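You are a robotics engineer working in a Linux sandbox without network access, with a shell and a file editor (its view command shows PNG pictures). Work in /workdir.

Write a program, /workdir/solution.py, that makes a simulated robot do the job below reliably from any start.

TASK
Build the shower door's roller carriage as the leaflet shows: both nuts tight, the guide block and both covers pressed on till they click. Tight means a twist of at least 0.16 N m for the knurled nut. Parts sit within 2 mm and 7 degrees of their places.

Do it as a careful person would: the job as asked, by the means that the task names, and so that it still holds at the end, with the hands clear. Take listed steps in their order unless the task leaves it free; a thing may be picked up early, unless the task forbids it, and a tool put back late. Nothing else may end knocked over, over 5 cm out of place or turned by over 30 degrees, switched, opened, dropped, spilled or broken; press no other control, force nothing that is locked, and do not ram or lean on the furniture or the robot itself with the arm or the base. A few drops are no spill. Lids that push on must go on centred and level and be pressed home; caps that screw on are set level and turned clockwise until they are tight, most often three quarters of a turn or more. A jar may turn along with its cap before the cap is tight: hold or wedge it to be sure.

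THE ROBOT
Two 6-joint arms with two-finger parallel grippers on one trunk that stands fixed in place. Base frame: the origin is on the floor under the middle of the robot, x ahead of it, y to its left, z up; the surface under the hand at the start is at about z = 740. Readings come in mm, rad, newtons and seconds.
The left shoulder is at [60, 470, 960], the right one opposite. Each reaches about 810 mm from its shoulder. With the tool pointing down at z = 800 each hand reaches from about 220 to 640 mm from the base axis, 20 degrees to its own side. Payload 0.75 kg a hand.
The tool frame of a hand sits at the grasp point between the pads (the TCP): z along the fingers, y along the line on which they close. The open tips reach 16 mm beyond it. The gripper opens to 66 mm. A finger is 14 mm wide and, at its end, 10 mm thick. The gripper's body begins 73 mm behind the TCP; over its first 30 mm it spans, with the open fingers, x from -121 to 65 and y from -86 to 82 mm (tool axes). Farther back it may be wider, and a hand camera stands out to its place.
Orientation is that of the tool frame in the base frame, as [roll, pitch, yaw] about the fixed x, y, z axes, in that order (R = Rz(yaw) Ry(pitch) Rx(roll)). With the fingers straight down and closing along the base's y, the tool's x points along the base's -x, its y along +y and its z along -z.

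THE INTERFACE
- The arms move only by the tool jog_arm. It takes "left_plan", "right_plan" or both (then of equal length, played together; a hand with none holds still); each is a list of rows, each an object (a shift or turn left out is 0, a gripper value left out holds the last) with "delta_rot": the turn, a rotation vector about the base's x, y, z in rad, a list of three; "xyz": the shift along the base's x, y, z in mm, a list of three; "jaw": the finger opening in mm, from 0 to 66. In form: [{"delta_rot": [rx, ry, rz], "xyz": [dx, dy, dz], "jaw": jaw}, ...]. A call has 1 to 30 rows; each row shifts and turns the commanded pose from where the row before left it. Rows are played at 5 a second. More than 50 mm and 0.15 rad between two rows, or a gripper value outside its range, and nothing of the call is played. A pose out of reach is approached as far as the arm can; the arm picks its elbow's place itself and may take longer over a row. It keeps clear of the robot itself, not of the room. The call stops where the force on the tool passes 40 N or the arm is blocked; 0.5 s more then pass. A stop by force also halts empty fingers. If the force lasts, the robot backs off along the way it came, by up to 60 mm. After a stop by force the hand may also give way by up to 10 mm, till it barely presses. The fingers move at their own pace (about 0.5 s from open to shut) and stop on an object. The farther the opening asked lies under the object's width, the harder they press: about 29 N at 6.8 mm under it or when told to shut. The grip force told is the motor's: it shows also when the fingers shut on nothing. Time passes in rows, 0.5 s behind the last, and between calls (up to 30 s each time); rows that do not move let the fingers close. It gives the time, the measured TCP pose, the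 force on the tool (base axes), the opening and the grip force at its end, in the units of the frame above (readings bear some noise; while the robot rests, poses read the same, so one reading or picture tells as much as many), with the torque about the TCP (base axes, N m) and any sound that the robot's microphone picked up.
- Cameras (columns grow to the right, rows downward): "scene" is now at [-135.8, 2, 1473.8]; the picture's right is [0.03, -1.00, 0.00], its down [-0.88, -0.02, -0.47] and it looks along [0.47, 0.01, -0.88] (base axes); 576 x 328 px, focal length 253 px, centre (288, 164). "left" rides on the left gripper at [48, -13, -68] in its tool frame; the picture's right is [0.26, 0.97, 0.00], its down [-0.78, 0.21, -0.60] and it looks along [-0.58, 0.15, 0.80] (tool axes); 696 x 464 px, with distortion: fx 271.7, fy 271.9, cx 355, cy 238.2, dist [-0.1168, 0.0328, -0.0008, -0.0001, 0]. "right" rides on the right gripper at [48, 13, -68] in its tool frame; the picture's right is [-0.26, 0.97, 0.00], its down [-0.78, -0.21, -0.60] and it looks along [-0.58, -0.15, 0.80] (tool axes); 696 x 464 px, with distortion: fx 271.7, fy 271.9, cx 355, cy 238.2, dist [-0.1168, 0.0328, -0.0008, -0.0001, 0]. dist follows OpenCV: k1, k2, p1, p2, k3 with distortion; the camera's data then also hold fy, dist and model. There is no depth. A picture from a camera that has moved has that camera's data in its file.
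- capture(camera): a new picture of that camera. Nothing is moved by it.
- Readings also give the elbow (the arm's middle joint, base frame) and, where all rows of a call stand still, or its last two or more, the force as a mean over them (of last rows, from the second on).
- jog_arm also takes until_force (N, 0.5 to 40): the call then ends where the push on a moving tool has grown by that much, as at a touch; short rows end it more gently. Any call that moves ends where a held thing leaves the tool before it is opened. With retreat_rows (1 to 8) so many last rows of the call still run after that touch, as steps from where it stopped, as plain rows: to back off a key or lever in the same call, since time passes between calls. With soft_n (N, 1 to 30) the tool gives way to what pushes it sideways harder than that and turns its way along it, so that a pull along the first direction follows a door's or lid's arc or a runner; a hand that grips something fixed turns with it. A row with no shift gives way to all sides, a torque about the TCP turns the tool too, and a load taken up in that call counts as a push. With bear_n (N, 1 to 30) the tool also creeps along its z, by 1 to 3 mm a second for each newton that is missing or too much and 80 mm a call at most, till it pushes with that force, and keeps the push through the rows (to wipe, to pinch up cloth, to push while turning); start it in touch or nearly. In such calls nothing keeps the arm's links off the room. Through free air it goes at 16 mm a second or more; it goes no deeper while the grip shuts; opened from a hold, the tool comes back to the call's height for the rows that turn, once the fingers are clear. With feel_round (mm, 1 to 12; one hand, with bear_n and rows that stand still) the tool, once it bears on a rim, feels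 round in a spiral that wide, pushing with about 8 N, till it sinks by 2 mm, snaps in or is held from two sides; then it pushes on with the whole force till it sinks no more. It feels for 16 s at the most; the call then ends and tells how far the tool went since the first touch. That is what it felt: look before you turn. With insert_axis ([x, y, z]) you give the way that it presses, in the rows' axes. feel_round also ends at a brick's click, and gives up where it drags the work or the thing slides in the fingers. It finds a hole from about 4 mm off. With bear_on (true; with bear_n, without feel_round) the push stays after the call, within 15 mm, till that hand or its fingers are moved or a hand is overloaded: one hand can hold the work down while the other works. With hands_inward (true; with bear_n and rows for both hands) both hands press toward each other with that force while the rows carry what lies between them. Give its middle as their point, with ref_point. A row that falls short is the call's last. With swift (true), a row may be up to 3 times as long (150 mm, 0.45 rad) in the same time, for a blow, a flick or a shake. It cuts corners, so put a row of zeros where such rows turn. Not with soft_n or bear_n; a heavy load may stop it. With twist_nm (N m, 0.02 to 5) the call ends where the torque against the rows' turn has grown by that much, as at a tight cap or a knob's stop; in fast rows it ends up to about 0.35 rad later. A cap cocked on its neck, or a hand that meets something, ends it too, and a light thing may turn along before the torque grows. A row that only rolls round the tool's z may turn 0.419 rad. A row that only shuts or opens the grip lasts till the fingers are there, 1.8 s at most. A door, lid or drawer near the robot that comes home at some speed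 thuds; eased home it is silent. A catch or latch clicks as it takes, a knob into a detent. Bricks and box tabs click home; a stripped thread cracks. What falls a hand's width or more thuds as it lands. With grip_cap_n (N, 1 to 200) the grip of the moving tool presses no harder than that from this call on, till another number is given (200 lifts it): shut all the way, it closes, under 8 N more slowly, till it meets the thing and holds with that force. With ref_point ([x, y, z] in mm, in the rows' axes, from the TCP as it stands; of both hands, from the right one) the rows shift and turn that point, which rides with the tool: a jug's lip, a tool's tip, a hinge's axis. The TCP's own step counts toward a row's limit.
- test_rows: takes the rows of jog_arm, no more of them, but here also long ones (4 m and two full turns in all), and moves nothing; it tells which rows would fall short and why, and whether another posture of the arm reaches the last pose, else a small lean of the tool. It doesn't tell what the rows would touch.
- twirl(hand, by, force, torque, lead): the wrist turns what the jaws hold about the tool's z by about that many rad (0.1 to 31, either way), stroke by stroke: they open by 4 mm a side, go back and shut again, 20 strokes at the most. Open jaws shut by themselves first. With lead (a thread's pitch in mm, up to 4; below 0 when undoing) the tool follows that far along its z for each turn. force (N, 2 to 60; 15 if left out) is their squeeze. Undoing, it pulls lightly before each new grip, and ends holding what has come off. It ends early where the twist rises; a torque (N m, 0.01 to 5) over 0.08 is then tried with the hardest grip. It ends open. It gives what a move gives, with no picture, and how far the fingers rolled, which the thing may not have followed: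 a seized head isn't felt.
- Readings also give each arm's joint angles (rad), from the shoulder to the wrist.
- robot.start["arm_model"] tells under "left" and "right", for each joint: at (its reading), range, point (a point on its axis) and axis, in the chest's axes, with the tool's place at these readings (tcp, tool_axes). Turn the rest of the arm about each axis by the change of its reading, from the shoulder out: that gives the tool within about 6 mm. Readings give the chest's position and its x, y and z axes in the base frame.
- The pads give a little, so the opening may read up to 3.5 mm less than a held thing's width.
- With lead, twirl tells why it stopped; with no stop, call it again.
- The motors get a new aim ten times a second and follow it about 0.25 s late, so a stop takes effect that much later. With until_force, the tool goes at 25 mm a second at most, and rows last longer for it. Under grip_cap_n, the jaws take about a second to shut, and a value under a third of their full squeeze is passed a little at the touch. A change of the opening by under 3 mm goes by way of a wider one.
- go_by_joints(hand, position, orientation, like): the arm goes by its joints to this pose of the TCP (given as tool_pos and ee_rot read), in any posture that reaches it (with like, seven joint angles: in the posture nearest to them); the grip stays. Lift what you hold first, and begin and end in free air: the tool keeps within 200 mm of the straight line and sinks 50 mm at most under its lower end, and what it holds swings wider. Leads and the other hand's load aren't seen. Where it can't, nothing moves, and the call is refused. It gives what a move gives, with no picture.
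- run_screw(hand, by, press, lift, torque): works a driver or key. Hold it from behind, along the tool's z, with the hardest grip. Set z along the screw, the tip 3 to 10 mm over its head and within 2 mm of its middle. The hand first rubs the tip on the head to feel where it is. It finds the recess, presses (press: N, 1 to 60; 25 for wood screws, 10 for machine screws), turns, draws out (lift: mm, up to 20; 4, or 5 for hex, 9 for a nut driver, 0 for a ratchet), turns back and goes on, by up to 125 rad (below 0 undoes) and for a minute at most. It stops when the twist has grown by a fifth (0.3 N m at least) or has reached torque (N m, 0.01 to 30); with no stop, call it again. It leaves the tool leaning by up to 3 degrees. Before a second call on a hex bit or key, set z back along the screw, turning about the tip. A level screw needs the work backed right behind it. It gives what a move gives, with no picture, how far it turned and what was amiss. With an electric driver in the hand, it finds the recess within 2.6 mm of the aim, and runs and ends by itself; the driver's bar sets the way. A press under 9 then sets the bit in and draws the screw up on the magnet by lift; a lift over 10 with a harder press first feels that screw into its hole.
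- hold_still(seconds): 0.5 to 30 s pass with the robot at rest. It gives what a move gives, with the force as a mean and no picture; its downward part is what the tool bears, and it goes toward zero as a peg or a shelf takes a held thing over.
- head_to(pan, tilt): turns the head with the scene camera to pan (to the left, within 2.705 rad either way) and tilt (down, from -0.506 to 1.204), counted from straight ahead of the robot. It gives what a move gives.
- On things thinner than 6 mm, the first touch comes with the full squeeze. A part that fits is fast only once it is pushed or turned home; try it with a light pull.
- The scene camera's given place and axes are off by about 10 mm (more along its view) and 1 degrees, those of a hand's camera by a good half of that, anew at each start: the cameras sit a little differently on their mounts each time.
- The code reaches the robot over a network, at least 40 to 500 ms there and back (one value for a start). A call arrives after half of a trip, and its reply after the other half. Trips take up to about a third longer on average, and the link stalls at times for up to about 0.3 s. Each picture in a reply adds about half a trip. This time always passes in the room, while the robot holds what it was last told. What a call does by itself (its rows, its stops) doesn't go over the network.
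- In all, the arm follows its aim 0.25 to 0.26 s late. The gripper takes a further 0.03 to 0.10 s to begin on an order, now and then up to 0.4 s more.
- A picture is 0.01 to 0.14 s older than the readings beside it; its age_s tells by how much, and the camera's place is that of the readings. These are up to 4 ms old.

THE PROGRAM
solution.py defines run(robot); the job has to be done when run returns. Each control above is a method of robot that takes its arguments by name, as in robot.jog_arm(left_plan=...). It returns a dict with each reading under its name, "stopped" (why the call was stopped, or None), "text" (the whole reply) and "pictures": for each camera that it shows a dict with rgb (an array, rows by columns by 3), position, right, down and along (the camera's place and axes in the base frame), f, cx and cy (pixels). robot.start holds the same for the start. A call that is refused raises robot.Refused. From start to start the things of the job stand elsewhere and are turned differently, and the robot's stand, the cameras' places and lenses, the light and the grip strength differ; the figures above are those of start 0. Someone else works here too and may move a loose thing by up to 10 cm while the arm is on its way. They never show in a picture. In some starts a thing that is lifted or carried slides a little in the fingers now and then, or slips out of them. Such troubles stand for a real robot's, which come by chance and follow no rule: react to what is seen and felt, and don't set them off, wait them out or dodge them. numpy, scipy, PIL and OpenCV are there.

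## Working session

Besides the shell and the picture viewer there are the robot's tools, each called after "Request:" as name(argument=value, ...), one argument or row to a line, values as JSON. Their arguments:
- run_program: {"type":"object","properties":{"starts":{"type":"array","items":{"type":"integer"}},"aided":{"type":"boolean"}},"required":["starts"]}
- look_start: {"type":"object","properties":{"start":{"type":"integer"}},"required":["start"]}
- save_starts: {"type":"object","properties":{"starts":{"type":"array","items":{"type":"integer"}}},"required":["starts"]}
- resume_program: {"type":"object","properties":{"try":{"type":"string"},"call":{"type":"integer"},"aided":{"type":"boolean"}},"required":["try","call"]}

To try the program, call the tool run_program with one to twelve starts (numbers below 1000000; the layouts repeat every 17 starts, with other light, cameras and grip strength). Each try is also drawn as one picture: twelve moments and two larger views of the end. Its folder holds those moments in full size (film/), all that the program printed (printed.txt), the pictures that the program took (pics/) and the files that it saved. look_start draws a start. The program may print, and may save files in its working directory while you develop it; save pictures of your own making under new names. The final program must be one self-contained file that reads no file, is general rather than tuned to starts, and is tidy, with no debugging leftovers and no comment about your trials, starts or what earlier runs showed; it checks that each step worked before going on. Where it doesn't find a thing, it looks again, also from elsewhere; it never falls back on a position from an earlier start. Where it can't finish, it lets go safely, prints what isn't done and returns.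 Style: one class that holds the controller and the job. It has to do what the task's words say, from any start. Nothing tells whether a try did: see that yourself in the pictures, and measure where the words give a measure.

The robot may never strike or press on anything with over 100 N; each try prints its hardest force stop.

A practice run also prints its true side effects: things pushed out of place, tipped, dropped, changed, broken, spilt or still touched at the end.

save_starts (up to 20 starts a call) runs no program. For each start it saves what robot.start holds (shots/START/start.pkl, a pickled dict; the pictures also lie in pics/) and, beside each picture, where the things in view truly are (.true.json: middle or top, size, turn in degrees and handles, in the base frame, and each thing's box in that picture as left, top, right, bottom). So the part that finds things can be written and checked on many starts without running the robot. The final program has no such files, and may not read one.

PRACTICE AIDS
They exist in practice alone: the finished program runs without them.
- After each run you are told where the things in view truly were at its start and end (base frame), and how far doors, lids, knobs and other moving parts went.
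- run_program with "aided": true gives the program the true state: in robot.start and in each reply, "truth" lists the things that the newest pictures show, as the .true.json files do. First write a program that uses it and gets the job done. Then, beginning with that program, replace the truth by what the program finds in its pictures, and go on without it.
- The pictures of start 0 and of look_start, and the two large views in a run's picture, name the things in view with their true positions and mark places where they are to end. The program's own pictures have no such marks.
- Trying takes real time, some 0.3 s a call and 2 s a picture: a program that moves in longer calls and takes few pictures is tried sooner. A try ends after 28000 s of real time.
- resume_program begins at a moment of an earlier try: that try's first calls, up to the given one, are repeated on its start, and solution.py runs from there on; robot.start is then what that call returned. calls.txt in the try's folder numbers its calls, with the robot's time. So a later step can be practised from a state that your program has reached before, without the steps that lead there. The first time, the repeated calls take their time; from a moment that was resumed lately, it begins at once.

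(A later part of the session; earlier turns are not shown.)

View /workdir/runs/003_start1/film.png

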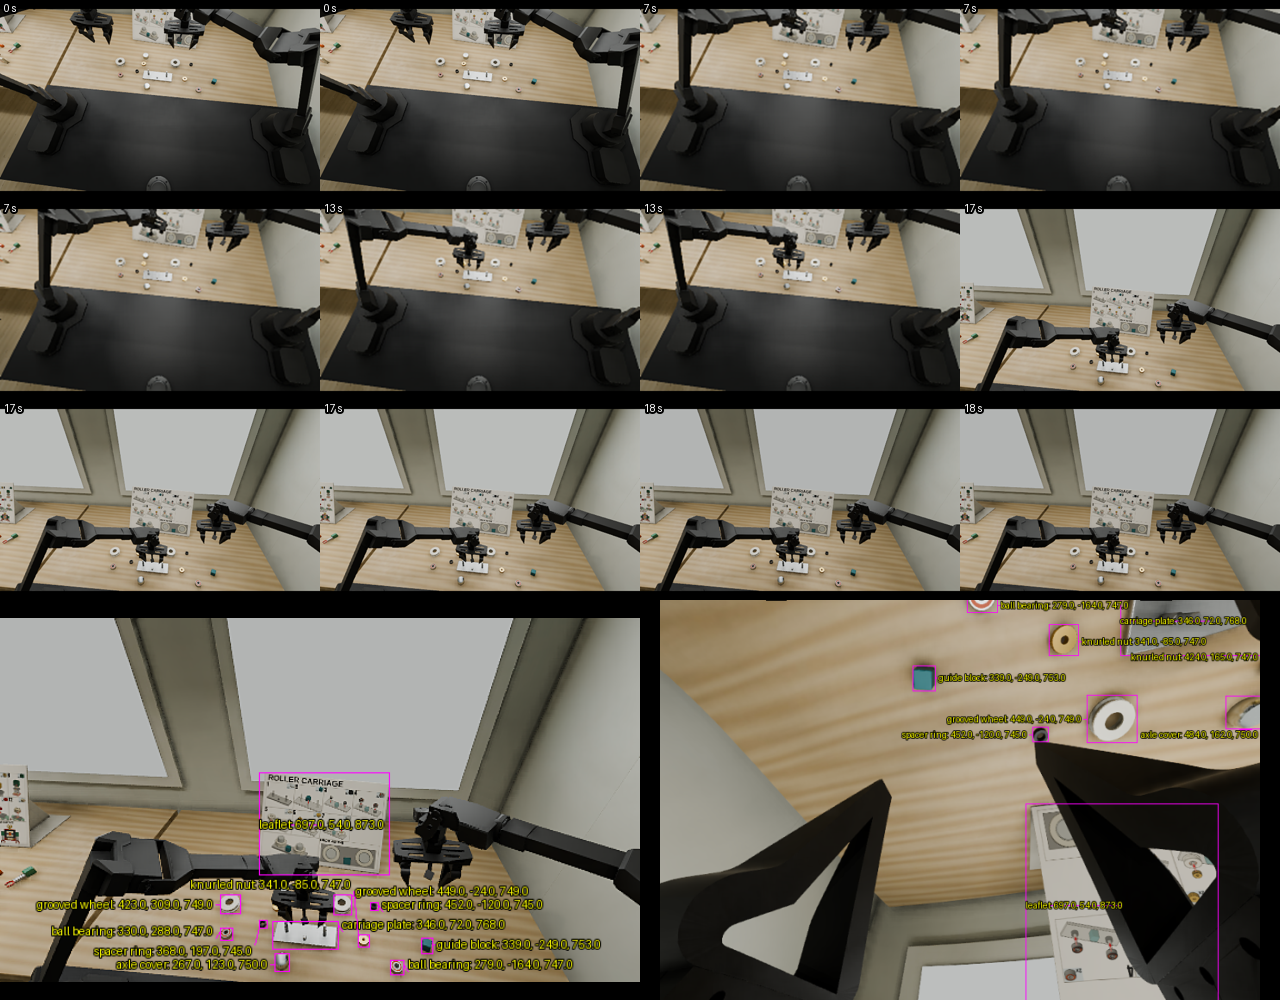

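```bash
cd /workdir/runs/003_start1; python3 -c "
import cv2,numpy as np
ims=[cv2.imread(f'pics/{n:03d}_left.png')[::-1,::-1] for n in (3,6,8,10)]
cv2.imwrite('/tmp/a.png',np.vstack([np.hstack(ims[:2]),np.hstack(ims[2:])]))
ims=[cv2.imread(f'pics/{n:03d}_left.png') for n in (13,15)]
cv2.imwrite('/tmp/b.png',np.hstack(ims))
"
```

```text
(no output)
```

View /tmp/a.png

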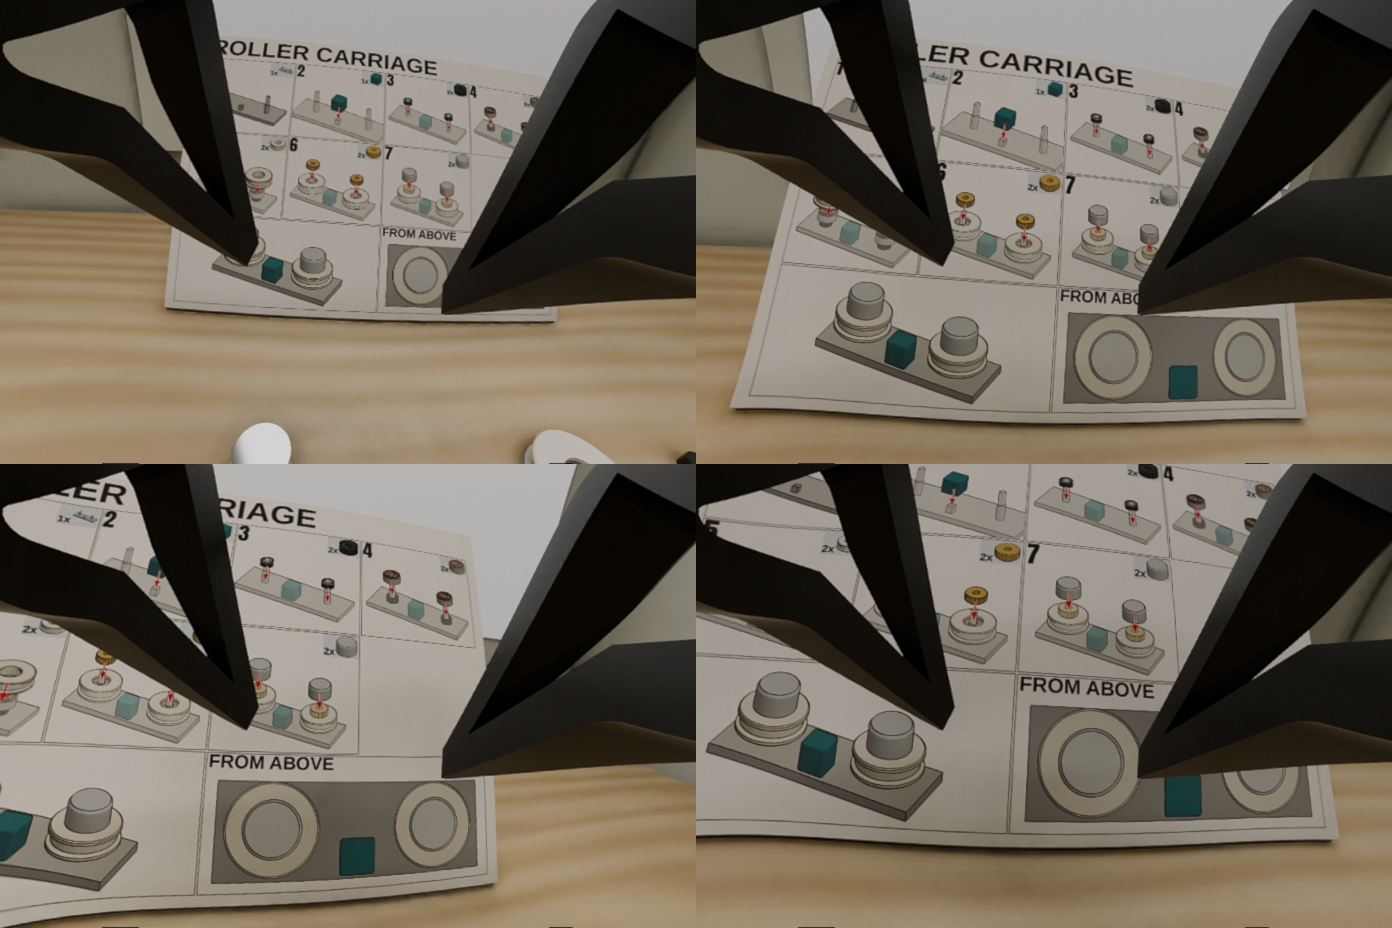

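View /tmp/b.png

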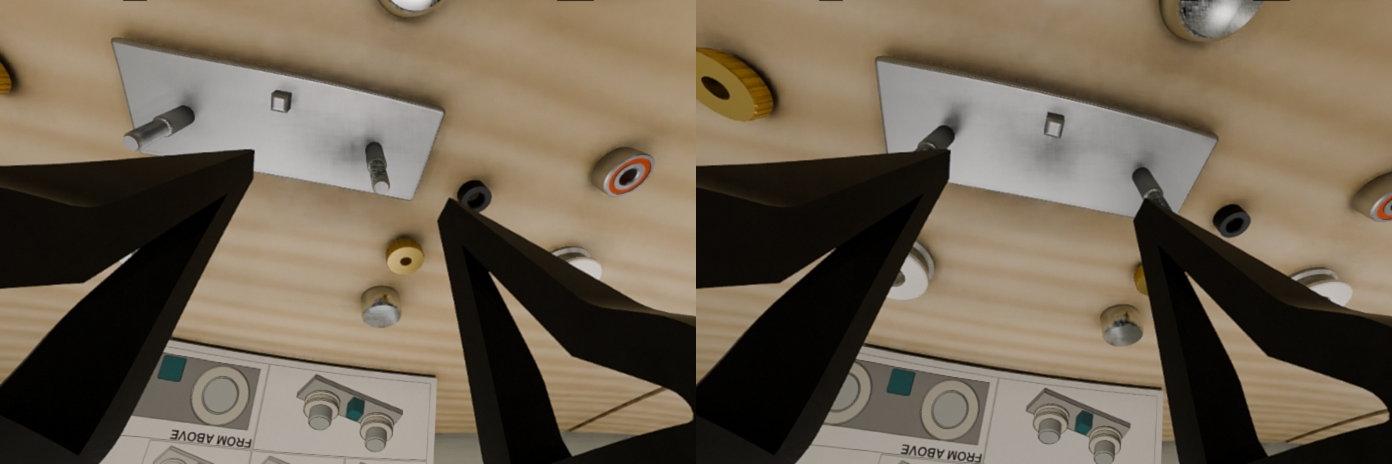

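```bash
cd /workdir; python3 -c "
import cv2,numpy as np
ims=[cv2.resize(cv2.imread(f'shots/{n}/pics/000_left.png'),None,fx=.55,fy=.55,interpolation=cv2.INTER_AREA) for n in range(1,17)]
cv2.imwrite('/tmp/a.png',np.vstack([np.hstack(ims[i*4:i*4+4]) for i in range(4)]))
ims=[cv2.imread(f'shots/{n}/pics/000_scene.png')[:230,60:540] for n in range(2,17)]
cv2.imwrite('/tmp/b.png',np.vstack([np.hstack(ims[i*3:i*3+3]) for i in range(5)]))
"
```

```text
(no output)
```

View /tmp/a.png

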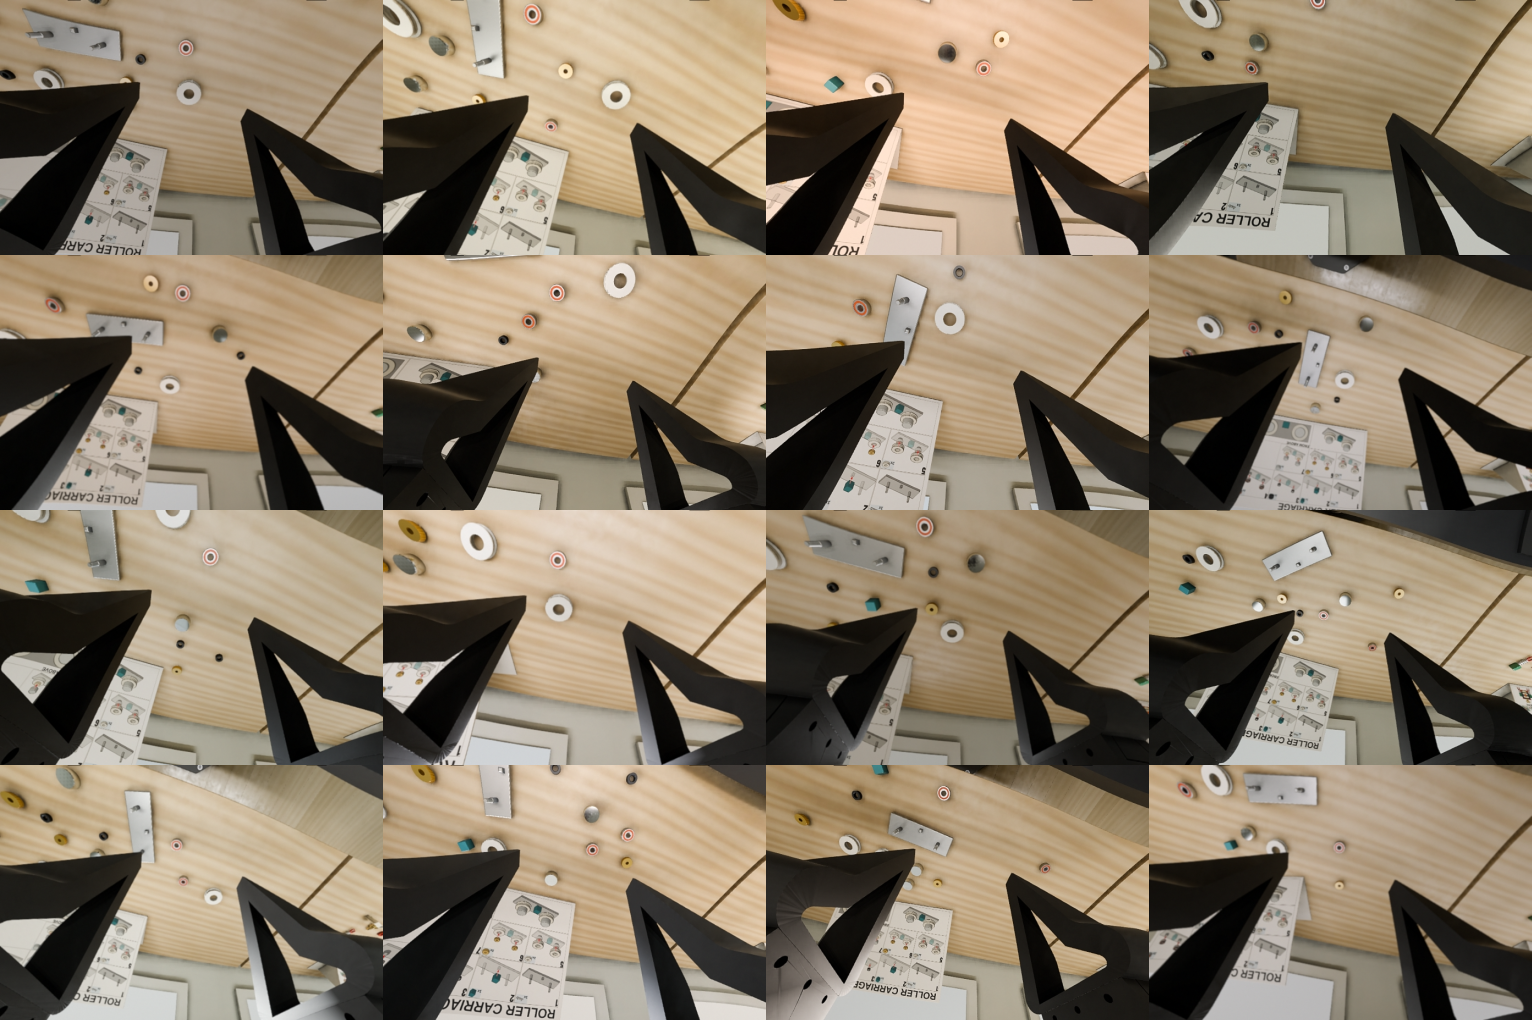

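View /tmp/b.png

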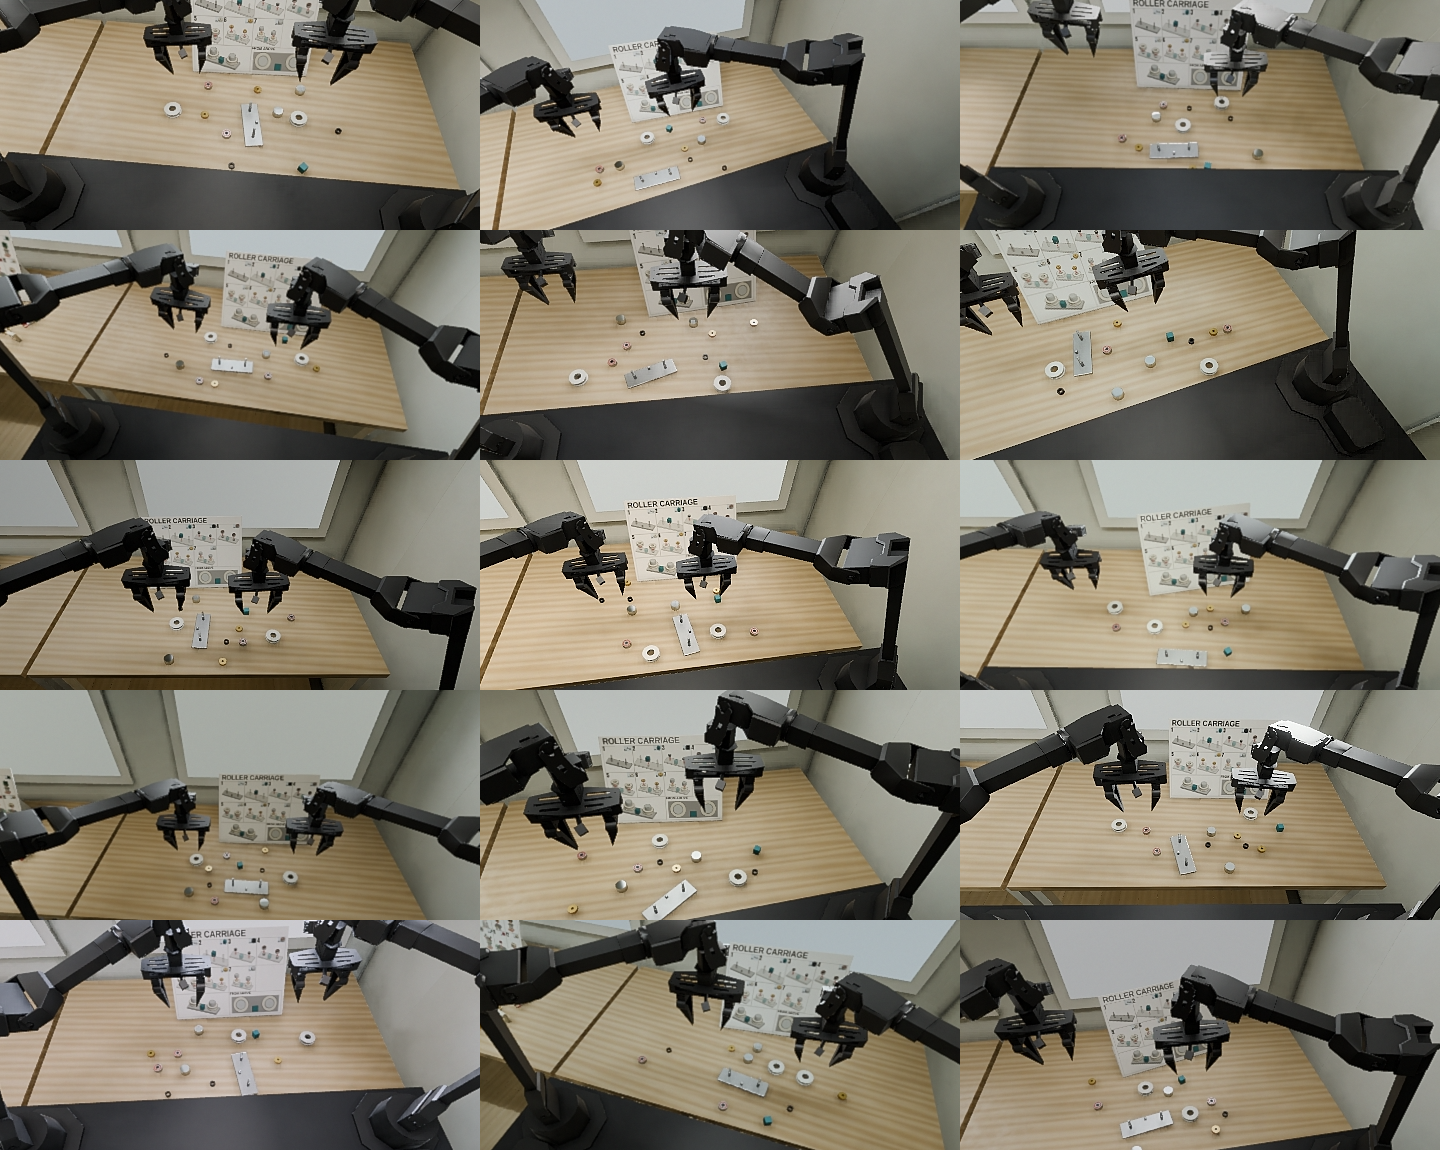

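```bash
cd /workdir
cat > solution.py <<'E'
import numpy as np, time, pickle
from scipy.spatial.transform import Rotation as Rot
def rpy(v): return Rot.from_euler('xyz',v).as_matrix()
DOWN=np.diag([-1.,1,-1])
Ry=lambda a:Rot.from_euler('y',a).as_matrix()
Rz=lambda a:Rot.from_euler('z',a).as_matrix()
Rx=lambda a:Rot.from_euler('x',a).as_matrix()
class X:
    def __init__(s,robot):
        s.r=robot; s.last=robot.start; s.log=[]; s.n=0
        s.cmd={h:(np.array(s.last[h+'_tool_pos'],float),rpy(s.last[h+'_ee_rot'])) for h in('left','right')}
    def rec(s,kind,o,**k):
        s.n+=1
        d={a:b for a,b in o.items() if a not in('pictures',)}
        d['pics']={c:{a:b for a,b in p.items() if a!='rgb'} for c,p in o['pictures'].items()}
        d.update(kind=kind,n=s.n,cmd={h:(a.copy(),b.copy()) for h,(a,b) in s.cmd.items()},**k); s.log.append(d)
    def move(s,h,p,R,jaw=None,still=2,**k):
        p0,R0=s.cmd[h]
        d=np.array(p)-p0; w=Rot.from_matrix(R@R0.T).as_rotvec()
        n=int(max(1,np.ceil(np.linalg.norm(d)/30),np.ceil(np.linalg.norm(w)/0.12)))
        rows=[{'xyz':list(d/n),'delta_rot':list(w/n)} for _ in range(n)]+[{} for _ in range(still)]
        for r in rows: r.setdefault('xyz',[0,0,0])
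        if jaw is not None:
            for r in rows: r['jaw']=jaw
        o=s.r.jog_arm(**{h+'_plan':rows},**k)
        s.cmd[h]=(np.array(p,float),R); s.last=o; s.rec('move',o,hand=h)
        return o
    def cap(s,h):
        o=s.r.capture(camera=h); s.rec('cap',o,hand=h)
def run(robot):
    x=X(robot)
    rng=np.random.default_rng(0)
    for h,sg in(('left',1),('right',-1)):
        other='right' if h=='left' else 'left'
        x.move(other,[350,-sg*380,1000],DOWN)
        x.move(h,[330,sg*150,920],DOWN)
        for j in (66,50,30,15,0):
            x.move(h,[330,sg*150,920],DOWN,jaw=j,still=4); x.cap(h)
        for (px,py,pz,yaw,pit) in [(300,60,900,0,0),(300,0,860,-.6,0),(380,20,860,0,0),(380,20,860,-.8,0),(380,20,860,.7,0),(450,90,870,0,0),(450,100,900,-1.4,0),(380,200,880,-.8,0),(300,250,900,-.8,0),(300,200,950,0,0),
                       (380,150,1000,0,.5),(380,80,950,-.7,.5),(520,50,880,-.7,-.3),(300,120,840,-.7,0),(260,20,850,.5,0),(400,130,840,0,0)]:
            x.move(h,[px,sg*py,pz],Rz(sg*yaw)@Ry(pit)@DOWN,jaw=66); x.cap(h)
        x.move(h,[350,sg*200,1000],DOWN)
    pickle.dump((dict((k,v) for k,v in robot.start.items() if k!='pictures'),x.log),open('log.pkl','wb'))
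E
```

```text
(no output)
```

Request:
run_program(
  starts=[1,11],
  aided=true,
)

```text
start 1: the program ran to its end; ended at 135 s after 90 calls; force stops 0; side effects: none; picture: runs/004_start1/film.png
truly, at the start (base frame, mm): carriage plate middle [346.0, 72.0, 768.0], turned -92.0 degrees; spacer ring middle [368.0, 197.0, 745.0], turned -56.0 degrees; ball bearing middle [330.0, 288.0, 747.0], turned -4.0 degrees; grooved wheel middle [423.0, 309.0, 749.0], turned 89.0 degrees; spacer ring middle [452.0, -120.0, 745.0], turned -106.0 degrees; ball bearing middle [279.0, -164.0, 747.0], turned -153.0 degrees; grooved wheel middle [449.0, -24.0, 749.0], turned 105.0 degrees; knurled nut middle [341.0, -85.0, 747.0], turned 151.0 degrees; axle cover middle [267.0, 123.0, 750.0], turned 144.0 degrees; knurled nut middle [424.0, 165.0, 747.0], turned -2.0 degrees; axle cover middle [484.0, 162.0, 750.0], turned 137.0 degrees; guide block middle [339.0, -249.0, 753.0], turned -110.0 degrees; leaflet middle [697.0, 54.0, 873.0], turned -96.0 degrees
truly, at the end (base frame, mm): carriage plate middle [346.0, 72.0, 768.0], turned -92.0 degrees; spacer ring middle [368.0, 197.0, 745.0], turned -56.0 degrees; ball bearing middle [330.0, 288.0, 747.0], turned -4.0 degrees; grooved wheel middle [423.0, 309.0, 749.0], turned 89.0 degrees; spacer ring middle [452.0, -120.0, 745.0], turned -106.0 degrees; ball bearing middle [279.0, -164.0, 747.0], turned -153.0 degrees; grooved wheel middle [449.0, -24.0, 749.0], turned 105.0 degrees; knurled nut middle [341.0, -85.0, 747.0], turned 151.0 degrees; axle cover middle [267.0, 123.0, 750.0], turned 144.0 degrees; knurled nut middle [424.0, 165.0, 747.0], turned -2.0 degrees; axle cover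 middle [484.0, 162.0, 750.0], turned 137.0 degrees; guide block middle [339.0, -249.0, 753.0], turned -110.0 degrees

start 11: the program ran to its end; ended at 108 s after 90 calls; force stops 0; side effects: none; picture: runs/004_start11/film.png
truly, at the start (base frame, mm): carriage plate middle [389.0, -6.0, 768.0], turned -91.0 degrees; spacer ring middle [476.0, -70.0, 745.0], turned 96.0 degrees; ball bearing middle [545.0, 81.0, 747.0], turned -31.0 degrees; grooved wheel middle [515.0, 209.0, 749.0], turned -93.0 degrees; spacer ring middle [392.0, 139.0, 745.0], turned -94.0 degrees; ball bearing middle [321.0, 111.0, 747.0], turned 176.0 degrees; grooved wheel middle [439.0, -178.0, 749.0], turned -23.0 degrees; knurled nut middle [469.0, 151.0, 747.0], turned -2.0 degrees; axle cover middle [352.0, 213.0, 750.0], turned 23.0 degrees; knurled nut middle [583.0, -86.0, 747.0], turned 156.0 degrees; axle cover middle [316.0, -71.0, 750.0], turned 35.0 degrees; guide block middle [490.0, 22.0, 753.0], turned -166.0 degrees; leaflet middle [728.0, -86.0, 873.0], turned -89.0 degrees
truly, at the end (base frame, mm): carriage plate middle [389.0, -6.0, 768.0], turned -91.0 degrees; spacer ring middle [476.0, -70.0, 745.0], turned 96.0 degrees; ball bearing middle [545.0, 81.0, 747.0], turned -31.0 degrees; grooved wheel middle [515.0, 209.0, 749.0], turned -93.0 degrees; spacer ring middle [392.0, 139.0, 745.0], turned -94.0 degrees; ball bearing middle [321.0, 111.0, 747.0], turned 176.0 degrees; grooved wheel middle [439.0, -178.0, 749.0], turned -23.0 degrees; knurled nut middle [469.0, 151.0, 747.0], turned -2.0 degrees; axle cover middle [352.0, 213.0, 750.0], turned 23.0 degrees; knurled nut middle [583.0, -86.0, 747.0], turned 156.0 degrees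; axle cover middle [316.0, -71.0, 750.0], turned 35.0 degrees; guide block middle [490.0, 22.0, 753.0], turned -166.0 degrees; leaflet middle [728.0, -86.0, 873.0], turned -89.0 degrees
```

```bash
cd /workdir/runs/004_start1; ls pics | head -30 | tr '\n' ' '; ls -la --time-style=full-iso . ../004_start11 | grep -E "solution|log.pkl"; python3 -c "
import pickle,numpy as np
np.set_printoptions(precision=1,suppress=True,linewidth=200)
from scipy.spatial.transform import Rotation as Rot
st,log=pickle.load(open('log.pkl','rb'))
print(log[3].keys(), log[3]['truth'][0], log[3]['pics'])
for d in log:
    if d['kind']=='move':
        h=d['hand'];p,R=d['cmd'][h]
        e=Rot.from_matrix(Rot.from_euler('xyz',d[h+'_ee_rot']).as_matrix()@R.T).as_rotvec()
        print(d['n'],h,p,np.array(d[h+'_tool_pos'])-p,np.degrees(e),d[h+'_contact_force'],d[h+'_width'],d['stopped'])
" | cut -c1-900 | head -30; python3 -c "
import cv2,numpy as np,glob
fs=sorted(glob.glob('pics/*left.png'))[1:]
ims=[cv2.resize(cv2.imread(f),None,fx=.55,fy=.55,interpolation=cv2.INTER_AREA) for f in fs[:20]]
cv2.imwrite('/tmp/a.png',np.vstack([np.hstack(ims[i*4:i*4+4]) for i in range(5)]))"
```

```text
000_left.json 000_left.png 000_right.json 000_right.png 000_scene.json 000_scene.png 005_left.json 005_left.png 007_left.json 007_left.png 010_left.json 010_left.png 012_left.json 012_left.png 014_left.json 014_left.png 017_left.json 017_left.png 019_left.json 019_left.png 022_left.json 022_left.png 024_left.json 024_left.png 027_left.json 027_left.png 029_left.json 029_left.png 032_left.json 032_left.png -rw-r--r-- 1 agent agent  331836 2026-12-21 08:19:54.851944540 +0000 log.pkl
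-rw-r--r-- 1 agent agent    2383 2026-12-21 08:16:33.778243344 +0000 solution.py
-rw-r--r-- 1 agent agent  328037 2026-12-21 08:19:36.717782286 +0000 log.pkl
-rw-r--r-- 1 agent agent    2383 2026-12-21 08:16:37.407667176 +0000 solution.py
dict_keys(['stopped', 'text', 'taken', 'truth', 'pics', 'kind', 'n', 'cmd', 'hand']) {'name': 'carriage plate', 'centre': [346.0, 72.0, 768.0], 'size': [170.0, 58.0, 56.0], 'yaw': -92.0, 'tilt': 0, 'foot_top_z': [740.0, 796.0]} {'left': {'position': array([280.7, 141.3, 987.6]), 'right': array([-0.3,  1. , -0. ]), 'down': array([0.8, 0.2, 0.6]), 'along': array([ 0.6,  0.2, -0.8]), 'f': 271.7, 'cx': 355.0, 'cy': 238.2, 'fy': 271.9, 'dist': array([-0.1,  0. , -0. , -0. ,  0. ]), 'model': 'radial', 'age_s': 0.033}}
1 right [ 350. -380. 1000.] [1.8 2.9 4.1] [0.6 0.7 0.1] [10.3, 4.6, 1.8] 66.0 None
2 left [330. 150. 920.] [-1.3  5.   0.1] [ 0.1 -0.1 -0.1] [-5.2, 8.5, 0.7] 65.9 None
3 left [330. 150. 920.] [-1.1  4.6  0.2] [-0.  -0.2 -0.1] [-4.6, 6.7, 1.4] 65.9 None
5 left [330. 150. 920.] [-0.7  3.7 -0.1] [-0.  -0.2 -0.1] [-7.8, 8.8, -0.8] 50.0 None
7 left [330. 150. 920.] [-0.5  3.4  0. ] [ 0.  -0.3 -0.2] [-3.7, 5.8, -0.3] 29.9 None
9 left [330. 150. 920.] [-0.6  3.1  0. ] [ 0.  -0.3 -0.2] [-4.1, 4.2, 0.5] 15.0 None
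11 left [330. 150. 920.] [-0.6  3.  -0.2] [ 0.1 -0.3 -0.2] [-1.4, 3.2, 1.9] 0.0 None
13 left [300.  60. 900.] [-0.3  3.3  0.3] [ 0.1 -0.5  0. ] [-7.1, 12.8, -0.6] 65.7 None
15 left [300.   0. 860.] [-0.6  4.1 -0.2] [ 0.  -0.   0.4] [-6.1, 13.8, 1.3] 65.7 None
17 left [380.  20. 860.] [-1.5  2.1 -2.4] [ 0.3 -0.3 -0.5] [-11.2, 15.7, 0.6] 65.7 None
19 left [380.  20. 860.] [-1.6  1.9 -2.5] [-0.3  0.4  0. ] [-7.9, 12.6, 0.2] 65.7 None
21 left [380.  20. 860.] [ 0.   2.1 -2.4] [ 0.8 -0.4 -0.2] [-2.3, 2.4, 3.0] 65.7 None
23 left [450.  90. 870.] [ -4.1   2.9 -23.4] [1.7 1.3 0. ] [14.7, -14.6, -2.8] 65.7 None
25 left [450. 100. 900.] [ -3.    1.8 -23.5] [1.2 2.5 0.2] [9.9, -9.6, -1.7] 65.7 None
27 left [380. 200. 880.] [ -2.1   0.3 -12.8] [ 0.9  1.8 -0.1] [10.1, -9.6, -1.8] 65.7 None
29 left [300. 250. 900.] [-0.1  2.2 -6.5] [0.6 1.5 0.1] [7.9, -5.9, -2.2] 65.7 None
31 left [300. 200. 950.] [-0.7  2.6  0.4] [ 0.  -0.3 -0. ] [-5.7, 7.9, -2.3] 65.7 None
33 left [ 380.  150. 1000.] [ 0.5 -0.3 -0.5] [ 0.2 -0.3 -0.1] [-15.6, 11.4, -5.5] 65.7 None
35 left [380.  80. 950.] [ 2.2 30.5 20.8] [-0.3 -0.1 17.7] [-13.7, 11.5, -3.4] 65.7 None
37 left [520.  50. 880.] [-5.8 31.3 -9.3] [-7.9  9.7 11.9] [16.4, -13.0, -0.9] 65.7 None
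39 left [300. 120. 840.] [-0.4 33.2  8.2] [-5.3  5.9 14.8] [8.6, -9.5, -3.4] 65.7 None
41 left [260.  20. 850.] [-0.3 34.  19.9] [-6.4 -4.8 14.7] [-4.7, 11.3, 0.5] 65.7 None
43 left [400. 130. 840.] [-4.1 30.6 19. ] [-8.  -0.5 14.9] [-8.2, 6.0, 0.0] 65.7 None
45 left [ 350.  200. 1000.] [ 0.3 27.9  7.5] [-6.7  0.8 15.2] [0.4, -1.7, -5.9] 65.7 None
46 left [ 350.  380. 1000.] [ 2.8 28.1 18.2] [-8.   0.3 15.1] [11.3, -1.8, 1.2] 65.7 None
47 right [ 330. -150.  920.] [-3.1 -4.   5.8] [0.4 0.1 0. ] [-6.5, -9.4, -0.4] 66.0 None
48 right [ 330. -150.  920.] [-2.8 -3.5  6.1] [0.4 0.1 0. ] [-6.0, -8.2, 0.3] 66.0 None
50 right [ 330. -150.  920.] [-2.5 -2.9  6.4] [ 0.4 -0.2 -0.1] [-5.7, -7.5, 0.2] 49.8 None
52 right [ 330. -150.  920.] [-2.5 -1.6  6.3] [ 0.7 -0.1 -0.1] [-1.8, -2.1, 2.3] 29.8 None
```

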